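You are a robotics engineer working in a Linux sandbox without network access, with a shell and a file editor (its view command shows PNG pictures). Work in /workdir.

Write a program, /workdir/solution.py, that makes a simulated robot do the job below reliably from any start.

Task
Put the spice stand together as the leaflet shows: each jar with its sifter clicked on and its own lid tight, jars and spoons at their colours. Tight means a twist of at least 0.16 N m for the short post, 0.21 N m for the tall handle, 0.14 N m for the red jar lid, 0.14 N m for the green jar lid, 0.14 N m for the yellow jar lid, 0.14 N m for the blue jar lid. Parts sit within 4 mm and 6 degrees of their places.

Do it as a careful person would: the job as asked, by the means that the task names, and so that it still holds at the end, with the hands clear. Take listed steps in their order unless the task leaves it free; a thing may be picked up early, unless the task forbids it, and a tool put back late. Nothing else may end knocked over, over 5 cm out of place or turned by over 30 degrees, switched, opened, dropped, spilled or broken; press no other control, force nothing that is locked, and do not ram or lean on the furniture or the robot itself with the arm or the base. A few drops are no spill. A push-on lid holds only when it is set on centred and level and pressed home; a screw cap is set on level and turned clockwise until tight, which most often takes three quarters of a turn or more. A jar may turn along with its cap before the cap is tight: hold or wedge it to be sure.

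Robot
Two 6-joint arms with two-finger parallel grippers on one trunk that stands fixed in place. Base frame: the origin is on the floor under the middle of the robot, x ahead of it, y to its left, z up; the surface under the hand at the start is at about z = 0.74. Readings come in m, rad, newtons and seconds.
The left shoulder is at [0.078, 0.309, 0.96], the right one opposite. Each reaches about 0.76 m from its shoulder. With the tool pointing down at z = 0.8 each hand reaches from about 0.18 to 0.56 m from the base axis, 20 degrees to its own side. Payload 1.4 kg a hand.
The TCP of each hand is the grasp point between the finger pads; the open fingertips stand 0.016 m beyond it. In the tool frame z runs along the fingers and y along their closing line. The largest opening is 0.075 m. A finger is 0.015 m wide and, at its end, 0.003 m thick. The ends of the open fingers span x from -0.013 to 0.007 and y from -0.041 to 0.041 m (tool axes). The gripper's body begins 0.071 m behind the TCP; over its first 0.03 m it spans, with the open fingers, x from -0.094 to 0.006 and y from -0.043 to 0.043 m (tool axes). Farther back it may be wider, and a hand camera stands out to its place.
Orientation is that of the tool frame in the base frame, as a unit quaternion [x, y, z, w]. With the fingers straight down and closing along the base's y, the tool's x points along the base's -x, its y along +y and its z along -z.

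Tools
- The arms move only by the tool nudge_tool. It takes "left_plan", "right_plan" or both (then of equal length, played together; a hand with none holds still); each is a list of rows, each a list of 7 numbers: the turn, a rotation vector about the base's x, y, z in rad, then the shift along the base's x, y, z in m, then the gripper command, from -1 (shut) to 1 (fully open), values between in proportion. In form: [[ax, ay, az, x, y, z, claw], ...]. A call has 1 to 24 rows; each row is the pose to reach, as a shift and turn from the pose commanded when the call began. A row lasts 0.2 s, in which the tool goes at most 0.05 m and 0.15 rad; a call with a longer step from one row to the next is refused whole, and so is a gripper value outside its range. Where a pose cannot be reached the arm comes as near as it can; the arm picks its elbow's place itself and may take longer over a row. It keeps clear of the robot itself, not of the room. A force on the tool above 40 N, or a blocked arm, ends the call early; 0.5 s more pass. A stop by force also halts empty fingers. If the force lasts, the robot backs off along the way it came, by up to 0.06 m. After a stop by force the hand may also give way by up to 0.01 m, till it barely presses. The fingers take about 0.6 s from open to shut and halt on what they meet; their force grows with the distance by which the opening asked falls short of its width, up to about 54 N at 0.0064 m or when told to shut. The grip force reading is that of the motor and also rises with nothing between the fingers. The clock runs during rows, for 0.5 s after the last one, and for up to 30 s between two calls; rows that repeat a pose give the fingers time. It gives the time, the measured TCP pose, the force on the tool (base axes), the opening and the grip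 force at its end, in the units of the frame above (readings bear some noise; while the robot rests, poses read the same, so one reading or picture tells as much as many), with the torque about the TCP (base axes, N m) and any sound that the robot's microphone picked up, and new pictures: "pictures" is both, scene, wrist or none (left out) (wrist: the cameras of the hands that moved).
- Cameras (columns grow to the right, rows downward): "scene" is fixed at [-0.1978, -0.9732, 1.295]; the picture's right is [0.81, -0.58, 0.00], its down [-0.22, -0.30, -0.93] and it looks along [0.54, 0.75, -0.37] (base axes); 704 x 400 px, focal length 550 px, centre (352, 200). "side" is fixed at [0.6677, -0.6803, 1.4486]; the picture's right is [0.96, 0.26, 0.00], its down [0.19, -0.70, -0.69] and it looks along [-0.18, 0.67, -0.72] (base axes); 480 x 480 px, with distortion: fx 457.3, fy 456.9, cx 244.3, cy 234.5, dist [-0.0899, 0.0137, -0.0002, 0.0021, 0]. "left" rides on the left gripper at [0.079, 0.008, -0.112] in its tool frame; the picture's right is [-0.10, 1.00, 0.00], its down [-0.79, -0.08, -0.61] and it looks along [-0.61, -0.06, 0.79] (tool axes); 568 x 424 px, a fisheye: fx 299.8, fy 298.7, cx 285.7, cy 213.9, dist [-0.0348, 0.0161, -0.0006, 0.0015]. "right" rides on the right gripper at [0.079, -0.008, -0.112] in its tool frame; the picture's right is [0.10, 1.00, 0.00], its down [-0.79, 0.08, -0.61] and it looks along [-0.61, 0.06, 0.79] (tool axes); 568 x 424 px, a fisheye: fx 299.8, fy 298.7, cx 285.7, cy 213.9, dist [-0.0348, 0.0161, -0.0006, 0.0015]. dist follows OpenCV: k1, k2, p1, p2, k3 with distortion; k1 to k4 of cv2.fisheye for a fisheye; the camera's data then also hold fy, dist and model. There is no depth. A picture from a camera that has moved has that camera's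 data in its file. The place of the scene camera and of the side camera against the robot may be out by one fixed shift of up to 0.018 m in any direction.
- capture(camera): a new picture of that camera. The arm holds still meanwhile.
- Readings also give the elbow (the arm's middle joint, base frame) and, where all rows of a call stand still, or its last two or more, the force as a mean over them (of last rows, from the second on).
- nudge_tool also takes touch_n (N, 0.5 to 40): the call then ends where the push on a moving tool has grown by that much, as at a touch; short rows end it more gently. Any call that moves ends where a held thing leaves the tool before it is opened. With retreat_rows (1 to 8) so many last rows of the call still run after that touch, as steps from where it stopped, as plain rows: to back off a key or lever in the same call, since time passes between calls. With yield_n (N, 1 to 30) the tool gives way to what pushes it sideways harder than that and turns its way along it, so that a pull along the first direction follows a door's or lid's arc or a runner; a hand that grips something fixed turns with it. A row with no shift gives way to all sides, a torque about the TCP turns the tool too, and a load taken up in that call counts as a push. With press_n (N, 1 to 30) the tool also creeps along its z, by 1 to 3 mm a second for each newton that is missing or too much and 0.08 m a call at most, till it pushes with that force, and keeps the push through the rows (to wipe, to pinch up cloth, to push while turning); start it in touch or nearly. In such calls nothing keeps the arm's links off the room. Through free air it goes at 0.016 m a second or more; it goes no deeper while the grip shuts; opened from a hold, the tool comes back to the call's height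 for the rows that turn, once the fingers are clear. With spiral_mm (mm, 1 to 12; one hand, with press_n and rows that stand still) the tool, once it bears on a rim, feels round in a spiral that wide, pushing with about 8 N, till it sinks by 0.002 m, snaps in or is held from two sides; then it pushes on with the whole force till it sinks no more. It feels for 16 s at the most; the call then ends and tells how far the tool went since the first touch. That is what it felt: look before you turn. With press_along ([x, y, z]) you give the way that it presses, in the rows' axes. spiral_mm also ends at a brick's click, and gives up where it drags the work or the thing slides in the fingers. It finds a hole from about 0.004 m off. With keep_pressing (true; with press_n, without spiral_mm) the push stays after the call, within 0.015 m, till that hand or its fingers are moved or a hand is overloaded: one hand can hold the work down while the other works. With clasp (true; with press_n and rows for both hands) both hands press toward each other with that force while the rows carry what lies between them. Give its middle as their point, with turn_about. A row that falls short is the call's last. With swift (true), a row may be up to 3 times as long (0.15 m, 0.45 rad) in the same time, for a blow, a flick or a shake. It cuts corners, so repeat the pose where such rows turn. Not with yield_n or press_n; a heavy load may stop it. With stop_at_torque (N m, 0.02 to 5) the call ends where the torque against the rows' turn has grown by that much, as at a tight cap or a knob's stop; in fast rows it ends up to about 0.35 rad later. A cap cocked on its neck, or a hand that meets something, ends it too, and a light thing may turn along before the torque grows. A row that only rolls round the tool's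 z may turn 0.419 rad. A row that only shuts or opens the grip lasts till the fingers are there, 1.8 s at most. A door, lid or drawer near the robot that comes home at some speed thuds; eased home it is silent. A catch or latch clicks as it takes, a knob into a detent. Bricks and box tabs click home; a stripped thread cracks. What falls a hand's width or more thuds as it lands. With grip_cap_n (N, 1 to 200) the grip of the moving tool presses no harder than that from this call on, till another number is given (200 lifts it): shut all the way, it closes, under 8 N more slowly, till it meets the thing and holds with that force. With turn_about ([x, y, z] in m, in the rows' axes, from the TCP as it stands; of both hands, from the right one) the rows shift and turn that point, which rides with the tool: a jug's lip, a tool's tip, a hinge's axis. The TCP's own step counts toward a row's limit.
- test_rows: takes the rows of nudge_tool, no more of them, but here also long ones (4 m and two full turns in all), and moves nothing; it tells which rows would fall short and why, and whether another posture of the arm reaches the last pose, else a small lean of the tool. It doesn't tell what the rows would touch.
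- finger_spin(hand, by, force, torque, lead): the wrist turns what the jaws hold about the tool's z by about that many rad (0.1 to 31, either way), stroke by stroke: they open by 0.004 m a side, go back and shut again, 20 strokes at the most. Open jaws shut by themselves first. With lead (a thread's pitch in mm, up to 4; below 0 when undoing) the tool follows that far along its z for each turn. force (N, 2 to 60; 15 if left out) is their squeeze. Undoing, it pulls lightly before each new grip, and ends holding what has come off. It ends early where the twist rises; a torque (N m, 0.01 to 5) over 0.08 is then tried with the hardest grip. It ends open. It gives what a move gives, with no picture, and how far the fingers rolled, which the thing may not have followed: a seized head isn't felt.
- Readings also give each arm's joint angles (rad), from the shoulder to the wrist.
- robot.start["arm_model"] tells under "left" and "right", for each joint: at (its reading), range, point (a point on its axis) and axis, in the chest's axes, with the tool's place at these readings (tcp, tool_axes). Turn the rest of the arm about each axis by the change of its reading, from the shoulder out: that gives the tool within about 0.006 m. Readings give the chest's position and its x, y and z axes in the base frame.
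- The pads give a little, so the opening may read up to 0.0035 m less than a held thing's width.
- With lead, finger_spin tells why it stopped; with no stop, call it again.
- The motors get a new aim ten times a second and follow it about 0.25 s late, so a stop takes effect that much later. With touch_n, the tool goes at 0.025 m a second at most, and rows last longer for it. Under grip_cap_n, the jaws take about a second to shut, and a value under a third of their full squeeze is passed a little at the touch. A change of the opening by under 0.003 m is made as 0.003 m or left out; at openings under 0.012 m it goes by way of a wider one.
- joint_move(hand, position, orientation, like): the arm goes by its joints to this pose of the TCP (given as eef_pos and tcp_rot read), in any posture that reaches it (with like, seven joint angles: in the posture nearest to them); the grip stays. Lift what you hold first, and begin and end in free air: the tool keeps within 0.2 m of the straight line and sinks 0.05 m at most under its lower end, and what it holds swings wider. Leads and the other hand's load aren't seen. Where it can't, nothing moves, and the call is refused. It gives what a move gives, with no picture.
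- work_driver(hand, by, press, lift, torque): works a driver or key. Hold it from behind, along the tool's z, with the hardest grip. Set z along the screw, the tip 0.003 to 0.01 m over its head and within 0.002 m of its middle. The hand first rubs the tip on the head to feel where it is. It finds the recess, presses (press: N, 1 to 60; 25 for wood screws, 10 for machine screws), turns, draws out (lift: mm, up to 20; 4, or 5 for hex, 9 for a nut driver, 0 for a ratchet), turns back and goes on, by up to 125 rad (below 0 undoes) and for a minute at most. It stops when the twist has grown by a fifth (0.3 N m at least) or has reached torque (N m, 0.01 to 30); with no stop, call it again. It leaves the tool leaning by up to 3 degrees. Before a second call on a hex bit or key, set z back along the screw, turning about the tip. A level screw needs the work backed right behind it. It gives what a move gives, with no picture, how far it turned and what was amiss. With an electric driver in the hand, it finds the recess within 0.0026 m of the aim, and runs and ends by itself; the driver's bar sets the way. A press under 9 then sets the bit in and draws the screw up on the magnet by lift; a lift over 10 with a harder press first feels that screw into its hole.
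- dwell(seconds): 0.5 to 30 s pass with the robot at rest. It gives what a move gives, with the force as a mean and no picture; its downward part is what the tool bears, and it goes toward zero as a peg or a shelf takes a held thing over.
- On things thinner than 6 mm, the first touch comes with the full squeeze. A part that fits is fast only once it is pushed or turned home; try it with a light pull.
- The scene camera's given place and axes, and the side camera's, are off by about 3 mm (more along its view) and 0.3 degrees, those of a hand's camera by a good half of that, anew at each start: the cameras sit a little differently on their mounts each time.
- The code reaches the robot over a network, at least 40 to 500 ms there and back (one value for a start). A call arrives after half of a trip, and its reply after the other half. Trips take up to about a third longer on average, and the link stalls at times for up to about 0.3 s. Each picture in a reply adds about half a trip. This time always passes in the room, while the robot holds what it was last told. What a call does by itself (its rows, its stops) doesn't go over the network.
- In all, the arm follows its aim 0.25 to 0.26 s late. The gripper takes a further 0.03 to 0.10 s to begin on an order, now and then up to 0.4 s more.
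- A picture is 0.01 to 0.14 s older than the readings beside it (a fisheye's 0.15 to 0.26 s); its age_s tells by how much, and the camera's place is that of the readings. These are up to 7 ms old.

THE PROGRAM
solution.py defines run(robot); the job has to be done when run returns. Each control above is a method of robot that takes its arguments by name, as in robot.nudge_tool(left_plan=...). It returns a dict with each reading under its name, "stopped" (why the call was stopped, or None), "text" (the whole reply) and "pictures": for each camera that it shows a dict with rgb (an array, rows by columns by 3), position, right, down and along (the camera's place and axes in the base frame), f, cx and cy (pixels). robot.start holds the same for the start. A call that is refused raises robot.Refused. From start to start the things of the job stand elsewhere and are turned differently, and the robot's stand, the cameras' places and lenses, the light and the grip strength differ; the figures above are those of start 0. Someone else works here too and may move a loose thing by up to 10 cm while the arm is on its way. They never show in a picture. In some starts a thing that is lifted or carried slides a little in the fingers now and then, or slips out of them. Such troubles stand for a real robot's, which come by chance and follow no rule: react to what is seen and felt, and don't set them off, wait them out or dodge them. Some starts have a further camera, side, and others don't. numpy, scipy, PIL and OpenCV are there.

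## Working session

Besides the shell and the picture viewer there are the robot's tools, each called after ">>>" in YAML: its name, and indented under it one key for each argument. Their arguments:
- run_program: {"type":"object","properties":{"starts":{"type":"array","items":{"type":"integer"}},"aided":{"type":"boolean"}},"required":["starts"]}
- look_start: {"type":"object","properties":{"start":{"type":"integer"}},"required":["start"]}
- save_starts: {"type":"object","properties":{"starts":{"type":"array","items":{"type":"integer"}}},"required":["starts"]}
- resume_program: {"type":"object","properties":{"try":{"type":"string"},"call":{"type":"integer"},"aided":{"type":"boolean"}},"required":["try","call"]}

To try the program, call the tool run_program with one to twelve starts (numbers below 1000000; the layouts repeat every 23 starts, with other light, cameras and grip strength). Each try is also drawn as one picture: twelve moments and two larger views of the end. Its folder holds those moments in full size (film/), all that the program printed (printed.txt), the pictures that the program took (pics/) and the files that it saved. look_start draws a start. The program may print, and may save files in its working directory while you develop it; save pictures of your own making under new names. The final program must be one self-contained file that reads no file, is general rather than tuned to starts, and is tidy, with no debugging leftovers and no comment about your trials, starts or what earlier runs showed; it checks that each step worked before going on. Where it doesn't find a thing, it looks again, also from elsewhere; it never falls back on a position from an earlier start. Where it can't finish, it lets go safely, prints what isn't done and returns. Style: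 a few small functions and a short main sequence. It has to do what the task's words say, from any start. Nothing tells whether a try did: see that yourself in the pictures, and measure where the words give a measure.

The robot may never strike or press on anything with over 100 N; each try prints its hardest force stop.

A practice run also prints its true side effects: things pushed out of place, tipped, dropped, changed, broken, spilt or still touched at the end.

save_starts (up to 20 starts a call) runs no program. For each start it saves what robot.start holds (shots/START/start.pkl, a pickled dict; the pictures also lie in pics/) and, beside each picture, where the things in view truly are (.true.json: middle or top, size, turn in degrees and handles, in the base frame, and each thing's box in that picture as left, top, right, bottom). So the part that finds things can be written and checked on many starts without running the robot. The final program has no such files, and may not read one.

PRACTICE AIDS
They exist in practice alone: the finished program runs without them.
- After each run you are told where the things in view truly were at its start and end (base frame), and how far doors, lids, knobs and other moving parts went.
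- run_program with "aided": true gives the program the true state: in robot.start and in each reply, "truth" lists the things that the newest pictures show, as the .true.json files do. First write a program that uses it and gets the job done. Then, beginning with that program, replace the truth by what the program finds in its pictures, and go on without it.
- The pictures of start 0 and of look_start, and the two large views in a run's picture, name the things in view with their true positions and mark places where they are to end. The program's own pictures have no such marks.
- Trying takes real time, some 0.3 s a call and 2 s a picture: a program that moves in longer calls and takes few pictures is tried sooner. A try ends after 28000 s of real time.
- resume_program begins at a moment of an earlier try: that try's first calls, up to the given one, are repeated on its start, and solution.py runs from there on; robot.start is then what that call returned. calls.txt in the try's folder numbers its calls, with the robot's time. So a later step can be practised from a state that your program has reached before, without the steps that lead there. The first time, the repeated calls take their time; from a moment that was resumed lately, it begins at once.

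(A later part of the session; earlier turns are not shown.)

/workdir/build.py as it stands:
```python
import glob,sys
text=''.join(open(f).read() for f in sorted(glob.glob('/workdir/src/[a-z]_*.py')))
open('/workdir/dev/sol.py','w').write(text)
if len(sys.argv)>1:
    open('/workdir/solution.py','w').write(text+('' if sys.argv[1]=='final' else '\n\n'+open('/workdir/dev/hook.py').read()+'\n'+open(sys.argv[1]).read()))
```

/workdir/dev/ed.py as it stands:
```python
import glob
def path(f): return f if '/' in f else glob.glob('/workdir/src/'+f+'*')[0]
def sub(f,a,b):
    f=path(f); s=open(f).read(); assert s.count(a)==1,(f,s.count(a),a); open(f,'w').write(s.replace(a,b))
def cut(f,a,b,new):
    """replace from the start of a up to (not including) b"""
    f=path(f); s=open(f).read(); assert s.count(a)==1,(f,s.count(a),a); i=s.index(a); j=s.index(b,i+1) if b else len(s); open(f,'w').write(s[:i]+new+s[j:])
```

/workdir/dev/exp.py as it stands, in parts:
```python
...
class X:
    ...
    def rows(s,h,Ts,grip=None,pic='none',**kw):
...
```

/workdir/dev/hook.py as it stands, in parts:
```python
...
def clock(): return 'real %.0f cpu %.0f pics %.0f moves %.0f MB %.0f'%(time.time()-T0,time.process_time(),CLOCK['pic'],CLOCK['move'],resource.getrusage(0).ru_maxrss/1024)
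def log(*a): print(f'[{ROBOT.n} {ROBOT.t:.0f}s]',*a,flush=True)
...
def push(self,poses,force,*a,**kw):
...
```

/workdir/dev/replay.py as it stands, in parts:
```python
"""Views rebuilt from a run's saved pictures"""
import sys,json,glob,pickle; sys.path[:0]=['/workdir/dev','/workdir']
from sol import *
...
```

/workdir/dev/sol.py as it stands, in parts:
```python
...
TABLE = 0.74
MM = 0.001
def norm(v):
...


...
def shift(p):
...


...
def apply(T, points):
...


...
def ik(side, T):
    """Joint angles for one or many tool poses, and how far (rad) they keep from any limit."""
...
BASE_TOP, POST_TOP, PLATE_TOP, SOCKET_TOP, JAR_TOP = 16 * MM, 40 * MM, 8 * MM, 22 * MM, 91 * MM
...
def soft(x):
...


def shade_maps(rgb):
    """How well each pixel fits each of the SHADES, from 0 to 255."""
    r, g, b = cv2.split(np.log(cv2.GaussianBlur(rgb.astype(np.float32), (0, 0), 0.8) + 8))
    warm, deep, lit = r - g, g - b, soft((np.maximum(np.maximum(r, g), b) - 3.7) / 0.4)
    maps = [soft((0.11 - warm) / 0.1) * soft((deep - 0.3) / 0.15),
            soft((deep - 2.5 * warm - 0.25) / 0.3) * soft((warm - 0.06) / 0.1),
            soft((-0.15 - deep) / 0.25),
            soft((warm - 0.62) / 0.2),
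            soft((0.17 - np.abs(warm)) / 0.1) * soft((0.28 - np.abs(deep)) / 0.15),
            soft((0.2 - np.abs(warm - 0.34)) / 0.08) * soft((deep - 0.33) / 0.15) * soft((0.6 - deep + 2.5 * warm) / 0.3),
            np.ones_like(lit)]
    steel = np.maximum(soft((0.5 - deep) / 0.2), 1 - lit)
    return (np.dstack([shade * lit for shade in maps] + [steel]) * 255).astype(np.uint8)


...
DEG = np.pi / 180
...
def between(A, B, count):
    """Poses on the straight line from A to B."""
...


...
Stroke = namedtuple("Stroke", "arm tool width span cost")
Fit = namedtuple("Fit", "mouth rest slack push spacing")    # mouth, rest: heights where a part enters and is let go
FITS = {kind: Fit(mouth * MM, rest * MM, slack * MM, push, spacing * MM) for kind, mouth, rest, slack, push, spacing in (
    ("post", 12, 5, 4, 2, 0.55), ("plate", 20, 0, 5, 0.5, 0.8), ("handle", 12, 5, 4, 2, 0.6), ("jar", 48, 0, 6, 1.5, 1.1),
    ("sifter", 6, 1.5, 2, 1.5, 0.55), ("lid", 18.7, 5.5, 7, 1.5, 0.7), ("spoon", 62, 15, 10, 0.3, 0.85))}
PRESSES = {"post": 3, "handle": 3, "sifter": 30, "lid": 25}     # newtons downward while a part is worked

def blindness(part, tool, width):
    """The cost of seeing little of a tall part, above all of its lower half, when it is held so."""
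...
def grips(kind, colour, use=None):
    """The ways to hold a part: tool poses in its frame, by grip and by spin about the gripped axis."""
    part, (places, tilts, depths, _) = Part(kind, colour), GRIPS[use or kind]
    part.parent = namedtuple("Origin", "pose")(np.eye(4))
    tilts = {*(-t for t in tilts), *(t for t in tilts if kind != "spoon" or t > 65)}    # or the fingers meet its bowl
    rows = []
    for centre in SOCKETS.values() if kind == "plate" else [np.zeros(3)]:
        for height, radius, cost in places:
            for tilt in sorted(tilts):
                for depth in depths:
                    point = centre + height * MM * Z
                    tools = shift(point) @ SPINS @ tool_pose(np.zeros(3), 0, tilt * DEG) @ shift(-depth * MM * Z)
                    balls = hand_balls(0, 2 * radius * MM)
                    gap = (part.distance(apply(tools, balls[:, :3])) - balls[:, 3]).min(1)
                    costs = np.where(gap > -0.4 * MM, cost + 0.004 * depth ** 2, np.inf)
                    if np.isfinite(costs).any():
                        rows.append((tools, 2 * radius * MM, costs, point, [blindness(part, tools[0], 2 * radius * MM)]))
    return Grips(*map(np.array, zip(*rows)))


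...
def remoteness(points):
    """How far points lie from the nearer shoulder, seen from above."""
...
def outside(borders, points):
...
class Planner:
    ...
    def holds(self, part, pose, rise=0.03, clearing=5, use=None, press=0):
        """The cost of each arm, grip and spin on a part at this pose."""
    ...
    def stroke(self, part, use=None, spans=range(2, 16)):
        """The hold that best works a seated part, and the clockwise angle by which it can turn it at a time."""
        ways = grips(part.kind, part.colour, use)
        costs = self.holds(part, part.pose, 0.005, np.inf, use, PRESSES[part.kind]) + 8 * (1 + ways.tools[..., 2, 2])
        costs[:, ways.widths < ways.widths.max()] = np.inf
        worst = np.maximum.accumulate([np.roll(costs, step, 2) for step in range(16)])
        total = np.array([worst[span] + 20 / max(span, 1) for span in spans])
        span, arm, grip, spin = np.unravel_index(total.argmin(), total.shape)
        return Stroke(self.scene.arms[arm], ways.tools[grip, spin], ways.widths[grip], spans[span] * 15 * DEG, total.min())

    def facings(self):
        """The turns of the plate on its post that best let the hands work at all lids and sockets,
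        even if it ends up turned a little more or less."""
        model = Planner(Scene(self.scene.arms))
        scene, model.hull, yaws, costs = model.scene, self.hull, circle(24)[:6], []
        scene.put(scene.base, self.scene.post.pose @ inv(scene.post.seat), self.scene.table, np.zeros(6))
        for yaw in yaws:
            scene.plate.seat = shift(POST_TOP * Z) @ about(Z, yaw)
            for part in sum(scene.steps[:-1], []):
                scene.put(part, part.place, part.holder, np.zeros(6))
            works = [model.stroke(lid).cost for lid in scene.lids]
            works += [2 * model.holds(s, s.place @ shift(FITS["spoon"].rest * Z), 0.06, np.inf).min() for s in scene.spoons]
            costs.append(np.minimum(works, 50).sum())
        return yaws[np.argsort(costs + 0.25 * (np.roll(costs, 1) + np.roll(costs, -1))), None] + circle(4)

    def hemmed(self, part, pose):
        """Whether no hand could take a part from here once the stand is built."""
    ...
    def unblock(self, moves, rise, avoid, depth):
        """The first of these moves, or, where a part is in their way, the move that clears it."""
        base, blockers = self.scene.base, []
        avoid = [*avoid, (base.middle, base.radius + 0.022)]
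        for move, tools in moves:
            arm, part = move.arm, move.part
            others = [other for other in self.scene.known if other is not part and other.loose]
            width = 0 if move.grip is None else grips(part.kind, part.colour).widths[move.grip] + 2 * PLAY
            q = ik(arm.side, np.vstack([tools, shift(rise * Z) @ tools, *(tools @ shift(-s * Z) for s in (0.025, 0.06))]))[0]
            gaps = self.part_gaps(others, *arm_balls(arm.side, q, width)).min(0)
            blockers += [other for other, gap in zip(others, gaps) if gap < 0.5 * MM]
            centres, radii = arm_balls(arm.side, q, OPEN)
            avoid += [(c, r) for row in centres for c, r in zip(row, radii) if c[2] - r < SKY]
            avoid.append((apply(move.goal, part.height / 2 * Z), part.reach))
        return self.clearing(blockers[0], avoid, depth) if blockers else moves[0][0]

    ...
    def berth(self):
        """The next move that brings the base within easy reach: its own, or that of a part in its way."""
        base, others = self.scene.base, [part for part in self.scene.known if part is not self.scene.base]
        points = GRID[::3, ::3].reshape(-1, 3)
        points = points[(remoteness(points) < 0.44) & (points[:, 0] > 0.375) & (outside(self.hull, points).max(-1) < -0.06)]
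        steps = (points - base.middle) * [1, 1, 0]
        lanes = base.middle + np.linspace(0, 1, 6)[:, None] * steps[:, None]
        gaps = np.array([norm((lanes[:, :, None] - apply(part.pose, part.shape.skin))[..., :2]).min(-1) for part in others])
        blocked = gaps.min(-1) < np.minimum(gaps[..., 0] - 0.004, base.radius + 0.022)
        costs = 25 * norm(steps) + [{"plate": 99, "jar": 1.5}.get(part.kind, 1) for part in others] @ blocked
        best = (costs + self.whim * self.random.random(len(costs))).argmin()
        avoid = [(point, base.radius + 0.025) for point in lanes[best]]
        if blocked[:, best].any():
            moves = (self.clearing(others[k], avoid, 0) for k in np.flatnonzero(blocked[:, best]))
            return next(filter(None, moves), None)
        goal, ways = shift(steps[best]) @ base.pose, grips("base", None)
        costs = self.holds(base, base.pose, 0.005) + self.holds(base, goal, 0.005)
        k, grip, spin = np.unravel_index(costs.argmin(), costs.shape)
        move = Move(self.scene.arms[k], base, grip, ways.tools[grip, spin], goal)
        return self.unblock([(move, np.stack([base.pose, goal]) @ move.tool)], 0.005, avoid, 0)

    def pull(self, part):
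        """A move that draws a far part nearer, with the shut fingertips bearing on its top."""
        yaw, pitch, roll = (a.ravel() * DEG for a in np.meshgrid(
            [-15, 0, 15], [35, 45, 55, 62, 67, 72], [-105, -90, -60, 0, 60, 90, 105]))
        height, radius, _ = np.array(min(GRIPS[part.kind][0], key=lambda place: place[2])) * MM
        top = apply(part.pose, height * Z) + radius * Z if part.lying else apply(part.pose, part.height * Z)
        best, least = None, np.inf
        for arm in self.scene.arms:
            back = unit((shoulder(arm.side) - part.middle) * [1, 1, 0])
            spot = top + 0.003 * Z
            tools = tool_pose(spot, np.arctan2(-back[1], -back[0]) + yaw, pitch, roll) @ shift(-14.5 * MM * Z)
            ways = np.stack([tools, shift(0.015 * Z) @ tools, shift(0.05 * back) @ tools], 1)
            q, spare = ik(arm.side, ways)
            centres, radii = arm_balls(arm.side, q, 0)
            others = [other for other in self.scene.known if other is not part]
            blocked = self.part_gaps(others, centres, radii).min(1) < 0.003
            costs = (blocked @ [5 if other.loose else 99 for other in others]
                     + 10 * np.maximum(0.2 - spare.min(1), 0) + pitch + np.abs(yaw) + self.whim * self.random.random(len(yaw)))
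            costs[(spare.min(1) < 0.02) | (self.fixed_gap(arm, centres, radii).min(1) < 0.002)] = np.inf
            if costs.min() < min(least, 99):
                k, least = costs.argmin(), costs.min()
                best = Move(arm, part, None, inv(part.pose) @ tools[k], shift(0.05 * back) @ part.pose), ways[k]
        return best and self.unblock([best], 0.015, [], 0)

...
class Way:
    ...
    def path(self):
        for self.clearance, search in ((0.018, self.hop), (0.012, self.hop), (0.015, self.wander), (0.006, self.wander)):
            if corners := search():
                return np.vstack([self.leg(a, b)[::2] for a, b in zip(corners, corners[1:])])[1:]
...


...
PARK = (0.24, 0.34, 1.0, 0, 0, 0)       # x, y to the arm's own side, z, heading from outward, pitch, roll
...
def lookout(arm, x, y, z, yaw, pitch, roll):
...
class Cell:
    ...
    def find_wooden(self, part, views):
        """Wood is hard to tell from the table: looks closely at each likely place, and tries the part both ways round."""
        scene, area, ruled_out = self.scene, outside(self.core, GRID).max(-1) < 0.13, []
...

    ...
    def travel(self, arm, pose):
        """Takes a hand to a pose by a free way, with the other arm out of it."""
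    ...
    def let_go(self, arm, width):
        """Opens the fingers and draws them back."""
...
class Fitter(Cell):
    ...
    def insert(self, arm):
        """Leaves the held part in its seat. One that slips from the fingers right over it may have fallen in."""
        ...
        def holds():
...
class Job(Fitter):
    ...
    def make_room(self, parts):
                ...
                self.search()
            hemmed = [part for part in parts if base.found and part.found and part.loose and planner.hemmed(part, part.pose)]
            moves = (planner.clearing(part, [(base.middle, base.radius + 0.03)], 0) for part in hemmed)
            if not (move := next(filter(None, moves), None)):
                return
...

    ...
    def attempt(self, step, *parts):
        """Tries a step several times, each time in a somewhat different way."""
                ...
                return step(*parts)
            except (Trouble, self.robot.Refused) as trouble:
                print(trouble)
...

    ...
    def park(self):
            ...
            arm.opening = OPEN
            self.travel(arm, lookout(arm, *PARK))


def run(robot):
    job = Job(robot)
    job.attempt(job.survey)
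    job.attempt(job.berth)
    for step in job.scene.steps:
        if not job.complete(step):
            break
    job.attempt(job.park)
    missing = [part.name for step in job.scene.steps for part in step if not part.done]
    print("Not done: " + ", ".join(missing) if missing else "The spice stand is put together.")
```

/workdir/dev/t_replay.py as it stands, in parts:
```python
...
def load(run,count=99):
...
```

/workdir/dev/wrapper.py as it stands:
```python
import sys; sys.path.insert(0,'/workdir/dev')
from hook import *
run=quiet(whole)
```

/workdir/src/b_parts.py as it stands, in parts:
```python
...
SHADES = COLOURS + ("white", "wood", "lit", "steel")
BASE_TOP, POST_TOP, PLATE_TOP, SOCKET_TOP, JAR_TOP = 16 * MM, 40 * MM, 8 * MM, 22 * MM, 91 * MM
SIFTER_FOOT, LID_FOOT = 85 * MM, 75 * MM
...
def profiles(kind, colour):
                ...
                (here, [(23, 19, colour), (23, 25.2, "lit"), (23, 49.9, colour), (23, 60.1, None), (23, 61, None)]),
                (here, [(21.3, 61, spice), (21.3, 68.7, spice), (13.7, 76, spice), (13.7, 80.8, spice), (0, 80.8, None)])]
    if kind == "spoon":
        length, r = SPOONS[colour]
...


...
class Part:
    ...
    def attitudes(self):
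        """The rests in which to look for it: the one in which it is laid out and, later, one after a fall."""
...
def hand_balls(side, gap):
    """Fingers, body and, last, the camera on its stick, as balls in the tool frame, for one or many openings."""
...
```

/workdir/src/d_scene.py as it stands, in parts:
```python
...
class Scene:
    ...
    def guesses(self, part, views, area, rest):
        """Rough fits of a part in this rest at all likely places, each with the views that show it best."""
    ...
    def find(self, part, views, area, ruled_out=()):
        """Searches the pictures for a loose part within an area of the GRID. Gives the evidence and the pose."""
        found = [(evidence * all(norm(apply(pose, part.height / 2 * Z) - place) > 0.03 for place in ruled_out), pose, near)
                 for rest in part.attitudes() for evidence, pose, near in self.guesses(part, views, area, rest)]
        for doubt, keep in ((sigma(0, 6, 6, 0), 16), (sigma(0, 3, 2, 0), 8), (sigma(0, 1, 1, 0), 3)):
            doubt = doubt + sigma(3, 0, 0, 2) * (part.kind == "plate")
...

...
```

```bash
cd /workdir && cat > /tmp/tidy.py <<'EOF'
import sys; sys.path.insert(0,'/workdir/dev')
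from ed import *
sub('b_','BASE_TOP, POST_TOP, PLATE_TOP, SOCKET_TOP, JAR_TOP = 16 * MM, 40 * MM, 8 * MM, 22 * MM, 91 * MM','BASE_TOP, POST_TOP, PLATE_TOP, JAR_TOP = 16 * MM, 40 * MM, 8 * MM, 91 * MM')
sub('b_','''                (here, [(21.3, 61, spice), (21.3, 68.7, spice), (13.7, 76, spice), (13.7, 80.8, spice), (0, 80.8, None)])]''',
'''                (here, [(21.3, 61, spice), (21.3, 68.7, spice), (13.7, 76, spice), (13.7, 80.8, spice),
                        (0, 80.8, None)])]''')
sub('c_','''            soft((0.2 - np.abs(warm - 0.34)) / 0.08) * soft((deep - 0.33) / 0.15) * soft((0.6 - deep + 2.5 * warm) / 0.3),''',
'''            soft((0.2 - np.abs(warm - 0.34)) / 0.08) * soft((deep - 0.33) / 0.15)
            * soft((0.6 - deep + 2.5 * warm) / 0.3),''')
sub('d_','''        found = [(evidence * all(norm(apply(pose, part.height / 2 * Z) - place) > 0.03 for place in ruled_out), pose, near)
                 for rest in part.attitudes() for evidence, pose, near in self.guesses(part, views, area, rest)]
''','''        def allowed(pose):
            return all(norm(apply(pose, part.height / 2 * Z) - place) > 0.03 for place in ruled_out)

        found = [(evidence * allowed(pose), pose, near)
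                 for rest in part.attitudes() for evidence, pose, near in self.guesses(part, views, area, rest)]
''')
sub('f_','''    ("post", 12, 5, 4, 2, 0.55), ("plate", 20, 0, 5, 0.5, 0.8), ("handle", 12, 5, 4, 2, 0.6), ("jar", 48, 0, 6, 1.5, 1.1),
    ("sifter", 6, 1.5, 2, 1.5, 0.55), ("lid", 18.7, 5.5, 7, 1.5, 0.7), ("spoon", 62, 15, 10, 0.3, 0.85))}''',
'''    ("post", 12, 5, 4, 2, 0.55), ("plate", 20, 0, 5, 0.5, 0.8), ("handle", 12, 5, 4, 2, 0.6),
    ("jar", 48, 0, 6, 1.5, 1.1), ("sifter", 6, 1.5, 2, 1.5, 0.55), ("lid", 18.7, 5.5, 7, 1.5, 0.7),
    ("spoon", 62, 15, 10, 0.3, 0.85))}''')
sub('f_','''Fit = namedtuple("Fit", "mouth rest slack push spacing")    # mouth, rest: heights where a part enters and is let go
FITS = {kind: Fit(mouth * MM, rest * MM, slack * MM, push, spacing * MM) for kind, mouth, rest, slack, push, spacing in (
''','''Fit = namedtuple("Fit", "mouth rest slack push spacing")    # mouth, rest: heights where a part enters and is let go
FITS = {kind: Fit(*np.multiply(sizes, [MM, MM, MM, 1, MM])) for kind, *sizes in (
''')
sub('f_','''                        rows.append((tools, 2 * radius * MM, costs, point, [blindness(part, tools[0], 2 * radius * MM)]))''',
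'''                        rows.append((tools, width, costs, point, [blindness(part, tools[0], width)]))''')
sub('f_','''                    point = centre + height * MM * Z
''','''                    point, width = centre + height * MM * Z, 2 * radius * MM
''')
sub('f_','''                    balls = hand_balls(0, 2 * radius * MM)
''','''                    balls = hand_balls(0, width)
''')
sub('f_','''        span, arm, grip, spin = np.unravel_index(total.argmin(), total.shape)
        return Stroke(self.scene.arms[arm], ways.tools[grip, spin], ways.widths[grip], spans[span] * 15 * DEG, total.min())''',
'''        span, k, grip, spin = np.unravel_index(total.argmin(), total.shape)
        arm = self.scene.arms[k]
        return Stroke(arm, ways.tools[grip, spin], ways.widths[grip], spans[span] * 15 * DEG, total.min())''')
sub('f_','''            works += [2 * model.holds(s, s.place @ shift(FITS["spoon"].rest * Z), 0.06, np.inf).min() for s in scene.spoons]''',
'''            works += [2 * model.holds(spoon, spoon.place @ shift(FITS["spoon"].rest * Z), 0.06, np.inf).min()
                      for spoon in scene.spoons]''')
sub('f_','''            q = ik(arm.side, np.vstack([tools, shift(rise * Z) @ tools, *(tools @ shift(-s * Z) for s in (0.025, 0.06))]))[0]
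''','''            ways = [tools, shift(rise * Z) @ tools, tools @ shift(-0.025 * Z), tools @ shift(-0.06 * Z)]
            q = ik(arm.side, np.vstack(ways))[0]
''')
sub('f_','''        points = points[(remoteness(points) < 0.44) & (points[:, 0] > 0.375) & (outside(self.hull, points).max(-1) < -0.06)]
''','''        inside = outside(self.hull, points).max(-1) < -0.06
        points = points[inside & (remoteness(points) < 0.44) & (points[:, 0] > 0.375)]
''')
sub('f_','''        gaps = np.array([norm((lanes[:, :, None] - apply(part.pose, part.shape.skin))[..., :2]).min(-1) for part in others])
''','''        skins = [apply(part.pose, part.shape.skin) for part in others]
        gaps = np.array([norm((lanes[:, :, None] - skin)[..., :2]).min(-1) for skin in skins])
''')
sub('f_','''            costs = (blocked @ [5 if other.loose else 99 for other in others]
                     + 10 * np.maximum(0.2 - spare.min(1), 0) + pitch + np.abs(yaw) + self.whim * self.random.random(len(yaw)))''',
'''            costs = (blocked @ [5 if other.loose else 99 for other in others] + 10 * np.maximum(0.2 - spare.min(1), 0)
                     + pitch + np.abs(yaw) + self.whim * self.random.random(len(yaw)))''')
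sub('f_','''        for self.clearance, search in ((0.018, self.hop), (0.012, self.hop), (0.015, self.wander), (0.006, self.wander)):
''','''        for self.clearance, search in zip((0.018, 0.012, 0.015, 0.006), (self.hop, self.hop, self.wander, self.wander)):
''')
sub('g_','''        """Wood is hard to tell from the table: looks closely at each likely place, and tries the part both ways round."""''',
'''        """Wood is hard to tell from the table: looks closely at each likely place, trying the part both ways round."""''')
sub('h_','''            hemmed = [part for part in parts if base.found and part.found and part.loose and planner.hemmed(part, part.pose)]
''','''            hemmed = [part for part in parts
                      if base.found and part.found and part.loose and planner.hemmed(part, part.pose)]
''')
EOF
python3 /tmp/tidy.py && awk 'length>120{print FILENAME":"FNR": "length}' src/*.py; cat dev/hook.py; cat dev/dry_all.sh
```

```text
"""development only: logging, overlays, checkpoints"""
import os,pickle,time,sys
import sol
from sol import *
cv2.setNumThreads(1)
np.set_printoptions(precision=1,suppress=True,linewidth=200)
class Counted:
    def __init__(s,robot,n=0): s._r=robot; s.Refused=robot.Refused; s.start=robot.start; s.n=n; s.last=robot.start; s.truth=robot.start.get('truth'); s.t=robot.start['time_s']
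    def __getattr__(s,name):
        if name.startswith('_'): raise AttributeError(name)
        def call(**kw):
            if time.time()-T0>LIMIT: log('GAVE UP for time'); raise TimeoutError
            t0=time.time(); r=getattr(s._r,name)(**kw); CLOCK['pic' if r.get('pictures') else 'move']+=time.time()-t0; s.n+=1; s.last=r; s.t=r.get('time_s',s.t)
            if r.get('truth') and r.get('pictures'): s.truth=r['truth']
            extra=[l for l in r['text'].split('\n') if l and not l.startswith(('left_','right_','chest','time_s','left j','right j')) and 'picture' not in l and 'stops so far' not in l and 'camera' not in l]
            if extra or r['stopped']: log('  robot:',r['stopped'] or '',*[l[:200] for l in extra if l not in str(r['stopped'])])
            return r
        return call
LIMIT=3*3600; ROBOT=None; CLOCK={'pic':0,'move':0}; T0=time.time()
import resource
def clock(): return 'real %.0f cpu %.0f pics %.0f moves %.0f MB %.0f'%(time.time()-T0,time.process_time(),CLOCK['pic'],CLOCK['move'],resource.getrusage(0).ru_maxrss/1024)
def log(*a): print(f'[{ROBOT.n} {ROBOT.t:.0f}s]',*a,flush=True)
def overlay(sc,v,sup,zoom=1.5):
    im=cv2.resize(v.rgb[...,::-1],None,fx=zoom,fy=zoom,interpolation=cv2.INTER_CUBIC)
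    for p in sup:
        o=Outline(v,p,p.pose,sc.rods(but=p))
        if not len(o): continue
        off,f=o.edges()
        for u,g in zip(o.pixels,f&(abs(off)<1.3)): cv2.circle(im,tuple(((u+.5)*zoom*8-4).astype(int).tolist()),7,(255,255,0) if g else (255,0,255),-1,shift=3)
        cv2.putText(im,'%.2f'%sup[p],tuple((o.pixels.mean(0)*zoom).astype(int).tolist()),0,.4,(0,0,0),1)
    return im
_absorb=Scene.absorb
def absorb(self,view,first=None):
    before=first.pose if first is not None and first.found else None
    sup=_absorb(self,view,first); os.makedirs('v',exist_ok=True)
    if first is not None or VERBOSE:
        im=overlay(self,view,sup); cv2.putText(im,f'{ROBOT.n} {first.name if first else ""}',(5,20),0,.7,(0,0,255),2)
        cv2.imwrite(f'v/{ROBOT.n:04d}.jpg',im,[1,85])
        if before is not None: log('  look',first.name,'%.2f'%sup.get(first,-1),'moved',(first.pose-before)[:3,3]*1e3,'%.1fdeg'%np.degrees(np.arccos(min(1,first.pose[:3,2]@before[:3,2]))),'low:',*[f'{p.name} {s:.2f}' for p,s in sup.items() if s<.5 and p is not first])
    return sup
VERBOSE=False
Scene.absorb=absorb
def checkpoint(cell,tag):
    rb=cell.robot; cell.robot=None
    keep=[(a.robot,a.reply) for a in cell.arms]
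    for a in cell.arms: a.robot=a.reply=None
    pickle.dump((cell,ROBOT.n),open(f'ck_{tag}.pkl','wb'))
    for a,(r,p) in zip(cell.arms,keep): a.robot,a.reply=r,p
    cell.robot=rb
def begin(robot,ck=None):
    global ROBOT
    if ck:
        cell,n=pickle.load(open(f'/workdir/runs/{ck}.pkl','rb')); ROBOT=Counted(robot,n)
        for a in cell.arms: a.robot=ROBOT; a.read(robot.start)
        cell.__class__=Job; cell.robot=ROBOT; cell.suspects=set(); cell.fresh=set()
        for p in cell.scene.all: p.shape=Shape(p.kind,p.colour); p.__dict__.setdefault('evidence',1)
        return cell
    ROBOT=Counted(robot); return Job(ROBOT)
def truth(name):
    return [t for t in (ROBOT.truth or []) if name in t['name']]
def describe(m):
    g=grips(m.part.kind,m.part.colour); T=m.part.pose@m.tool; ac=lambda c:np.degrees(np.arccos(min(1,c)))
    return '%s %s %s t%.0f p%.0f i%.0f -> %s %s'%(m.arm.hand[0],m.part.name,'PULL' if m.grip is None else 'h%.0f'%(g.points[m.grip][2]*1e3),ac(-m.tool[2,2])*np.sign(m.tool[2,0]),ac(-T[2,2]),np.degrees(np.arcsin(abs(T[2,1]))),'up' if m.goal[2,2]>.7 else 'lying',m.goal[:2,3].round(2).tolist())
def exerted(arm,at,moved=0):
    """force and torque about the point at, from the joints' deflection"""
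    w=np.linalg.solve(screws(arm.side,arm.q).T,STIFFNESS*(arm.aim-arm.q-arm.bias-DRAG*moved))
    return w[3:],w[:3]-np.cross(at,w[3:])
def rel(arm,seat):
    D=inv(seat)@arm.load.pose; return 'at %s tilt %.1f'%(D[:3,3]*1e3,np.degrees(np.arccos(min(1,D[2,2]))))
_put_away=Job.put_away
def put_away(self,arm): log('PUT AWAY',arm.load.name); _put_away(self,arm)
Job.put_away=put_away
_settle=Arm.settle
def settle(self,pose,point=np.zeros(3),*a,**kw):
    n=ROBOT.n; _settle(self,pose,point,*a,**kw); log('  settle',ROBOT.n-n,(apply(self.pose,point)-apply(pose,point))*1e3,'bias',self.bias*1e3,'spare %.2f'%ik(self.side,pose)[1])
Arm.settle=settle
def rims(sc,v,p):
    """median miss (mm, outward) of each rim and flank of a part"""
    o=Outline(v,p,p.pose,sc.rods(but=p),400); off,f=o.edges(5.); J=np.einsum('mi,mij->mj',o.normal,o.slope)[:,3:]; mm=off/norm(J)*1e3
    flank=abs(o.rows[:,5])>.5; key=np.c_[norm(o.rows[:,:2])*1e3,np.where(flank,-1,o.rows[:,2]*1e3),np.where(flank,np.sign(o.normal[:,0]),np.where(abs(J[:,2])>.4*norm(J),np.sign(J[:,2]),0))].round()
    return ' | '.join('r%d z%d %+d: %.1f (%d/%d)'%(*k,np.median(mm[m&f]) if (m&f).any() else 9,(m&f).sum(),m.sum()) for k in np.unique(key,axis=0) for m in [(key==k).all(1)] if m.sum()>2)
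def orbit(c,arm,p,views):
    for yaw,pitch,roll,d in views:
        h=np.arctan2(*(p.middle-shoulder(arm.side))[1::-1])+yaw; T=tool_pose(p.middle,h,pitch,roll)@shift(-d*Z)
        if ik(arm.side,T)[1]<.05: log('no',yaw,pitch,roll); continue
        c.travel(arm,T); v=arm.picture(); c.scene.absorb(v,p); print('   ',rims(c.scene,v,p))
_push=Arm.push
def push(self,poses,force,*a,**kw):
    why=_push(self,poses,force,*a,**kw); T=poses[-1]; pt=self.load.local[:3,3] if self.load else np.zeros(3)
    if self.load: log('  push at',(inv(self.load.place)@self.load.pose)[:3,3]*1e3,'F',self.reply[self.hand+'_force'])
    else: log('  push',np.atleast_2d(force)[-1].round(0),'off',(apply(self.pose,pt)-apply(T,pt))*1e3,'rot',np.degrees(rotvec(self.pose@inv(T))),'F',self.reply[self.hand+'_force'],'Mz %.2f'%self.reply[self.hand+'_moment'][2],'axis %.2f'%self.moment(apply(self.pose,a[0] if a else pt)))
    return why
Arm.push=push
def brief(*names):
    return ' '.join('%s %s z%s yaw %s tilt %s;'%(t['name'],t['centre'][:2],t['foot_top_z'],t['yaw'],t['tilt']) for n in names for t in truth(n))
_find=Scene.find
def find(self,part,views,area,*a):
    e,pose=_find(self,part,views,area,*a); m=apply(pose,part.height/2*Z)
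    if part.kind in('post','handle') or part.parent or e<.45: log('  find',part.name,'%.2f'%e,m[:2].round(3).tolist(),'axis %.0f'%np.degrees(np.arctan2(pose[1,2],pose[0,2])) if pose[2,2]<.7 else 'up',len(views))
    return e,pose
Scene.find=find

_next=Job.next_move
def next_move(self,part):
    m,last=_next(self,part); last and log('MOVE',describe(m)); return m,last
Job.next_move=next_move
_stroke=Planner.stroke
def stroke(self,part,*a):
    s=_stroke(self,part,*a)
    if part.seated: log('STROKE',part.name,s.arm.hand,'span %.0f tilt %.0f cost %.1f'%(np.degrees(s.span),np.degrees(np.arccos(min(1,-s.tool[2,2]))),s.cost))
    return s
Planner.stroke=stroke
_mount=Job.mount
def mount(self,part):
    log('MOUNT',part.name,clock())
    if CHECK: checkpoint(self,'%04d'%ROBOT.n)
    try: _mount(self,part)
    except (Trouble,self.robot.Refused) as e: raise
    log('DONE',part.name)
Job.mount=mount
CHECK=True
sol.print=lambda *a: log('TROUBLE',*a)
_jaws=Arm.jaws
def jaws(self,opening,force=None):
    _jaws(self,opening,force)
    if opening==0: log('  grip %.1f F %.0f'%(self.gap*1e3,self.reply[self.hand+'_grasp_force']))
Arm.jaws=jaws
_search=Cell.search
def search(self):
    log('SEARCH'); _search(self); log('  lost:',[p.name for p in self.scene.all if not p.found])
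Cell.search=search
_sits=Fitter.sits
def sits(self,arm,part,height):
    ok=_sits(self,arm,part,height)
    m=inv(part.seat)@part.local; log('CONFIRM',part.name,m[:3,3]*1e3,'tilt %.1f'%np.degrees(np.arccos(min(1,m[2,2]))),'' if ok else 'BAD'); return ok
Fitter.sits=sits
_carry=Cell.carry_out
def carry_out(self,m): log('CARRY',describe(m)); _carry(self,m)
Cell.carry_out=carry_out
_wander=Way.wander
def wander(self):
    t=time.time(); c=_wander(self); log('  wander',c and len(c),'%.1fs'%(time.time()-t)); return c
Way.wander=wander
def whole(robot,ck=None,steps=7,extra=None):
    """the job, from a checkpoint on; ends at the first part that is given up"""
    job=begin(robot,ck)
    if not ck: job.attempt(job.survey); log('SURVEY',[p.name for p in job.scene.all if not p.found],*['%s %.2f'%(p.kind,p.evidence) for p in job.scene.all],clock()); checkpoint(job,'%04ds'%ROBOT.n)
    if extra: job.attempt(extra,job)
    if steps and not job.scene.post.seated: job.attempt(job.berth)
    for step in job.scene.steps[:steps]:
        if not all(p.done for p in step) and not job.complete(step): log('GAVE UP',*[p.name for p in step if not p.done]); break
    job.attempt(job.park); log('END',clock())
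START=int(os.getcwd().split('start')[-1]) if 'start' in os.getcwd() else -1

import builtins,io
_out=[]
def quiet(fn):
    """keeps the log in log.txt, so that the tool's reply stays short"""
    def run(robot):
        f=open('log.txt','w'); old=sys.stdout; sys.stdout=f
        try: fn(robot)
        except TimeoutError: pass
        finally: sys.stdout=old; f.close(); print(*[l[:110] for l in open('log.txt') if 'TROUBLE' in l or 'GAVE' in l or 'END' in l][-12:],sep='')
    return run
#!/bin/bash
# dry runs of the given layouts on two processes
cd /workdir; export OMP_NUM_THREADS=1 OPENBLAS_NUM_THREADS=1
echo ${@:-$(seq 0 22)} | tr ' ' '\n' | xargs -P2 -n1 python3 dev/t_way.py 2>&1 | sort -n > /tmp/dry.txt
```

```bash
cd /workdir && cat > /tmp/tidy2.py <<'EOF'
import sys; sys.path.insert(0,'/workdir/dev')
from ed import *
sub('h_','''            self.travel(arm, lookout(arm, *PARK))


def run(robot):''','''            self.travel(arm, lookout(arm, *PARK))

    def release(self):
        """Lowers a part that cannot be put away till it rests on something, and lets go of it there."""
        for arm in self.arms:
            if arm.load:
                height = apply(arm.load.pose, arm.load.shape.skin)[:, 2].min() - TABLE
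                arm.push(between(arm.pose, shift(-height * Z) @ arm.pose, 20), 0 * Z, touch_n=18)
                self.let_go(arm, arm.width)
        self.park()

    def leave(self):
        """Ends with the hands empty and clear of the table."""
        self.attempt(self.park)
        if self.upset:
            self.upset = False
            self.attempt(self.release)


def run(robot):''')
sub('h_','''    job.attempt(job.park)
''','''    job.leave()
''')
sub('h_','''            except (Trouble, self.robot.Refused) as trouble:''','''            except (Trouble, self.robot.Refused, ValueError) as trouble:''')
sub('/workdir/dev/hook.py',"    job.attempt(job.park); log('END',clock())","    job.leave(); log('END',clock())")
EOF
python3 /tmp/tidy2.py && python3 build.py && time dev/dry_all.sh 1 2 4 7 && cat /tmp/dry.txt | cut -c1-220 | head -40
```

```text
1 r:red jar h64 t-0 p0>up r:handle h84 t53 p37 i15>up r:base h23 t-15 p15>up[ 0.45 -0.1 ] | r:sifter PULL p55 r:post h30 t65 p32 i20>ly (r195/0) | (r120/15) | ~4/0.2s ~4/0.1s | (r90/10) (r90/30) (r60/0) | l:yellow spoon 
2 r:red jar h64 t-0 p0>up r:base h23 t15 p15>up[ 0.45 -0.1 ] | r:green lid PULL p45 r:post h53 t-77 p56 i55>ly (r195/0) | (r120/15) | (r60/0) (r90/30) (r90/10) | l:blue spoon h58 t-90 p15 i15>ly  57s
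4 l:sifter h5 t-0 p0>up l:sifter h5 t10 p10>up l:base h23 t-0 p0>up[0.41 0.04] | r:yellow jar h64 t-24 p24>up r:green lid PULL p62 r:green spoon h58 t48 p39>ly r:yellow spoon h58 t76 p12>ly l:blue spoon h58 t-90 p0>ly l:
7 l:yellow spoon h58 t90 p15 i15>ly l:base h23 t-15 p15>up[0.45 0.1 ] | r:yellow lid PULL p45 l:blue lid PULL p55 l:blue lid h12 t-48 p48>up l:blue spoon h58 t90 p0>ly (l195/0) | (l120/15) | ~4/0.3s ~3/0.2s | (l90/10) ~3
real	2m2.764s
user	3m53.485s
sys	0m4.576s
```

```bash
cd /workdir && grep -c -i "trouble\|error\|!!" /tmp/dry.txt; rev /tmp/dry.txt | cut -c1-160 | rev; cp dev/wrapper.py solution.py; rm -rf src_046; cp -r src src_046; df -h /workdir | tail -1
```

```text
0
/dev/vda        252G  9.4G   72G  12% /bash: rev: command not found
bash: rev: command not found
```

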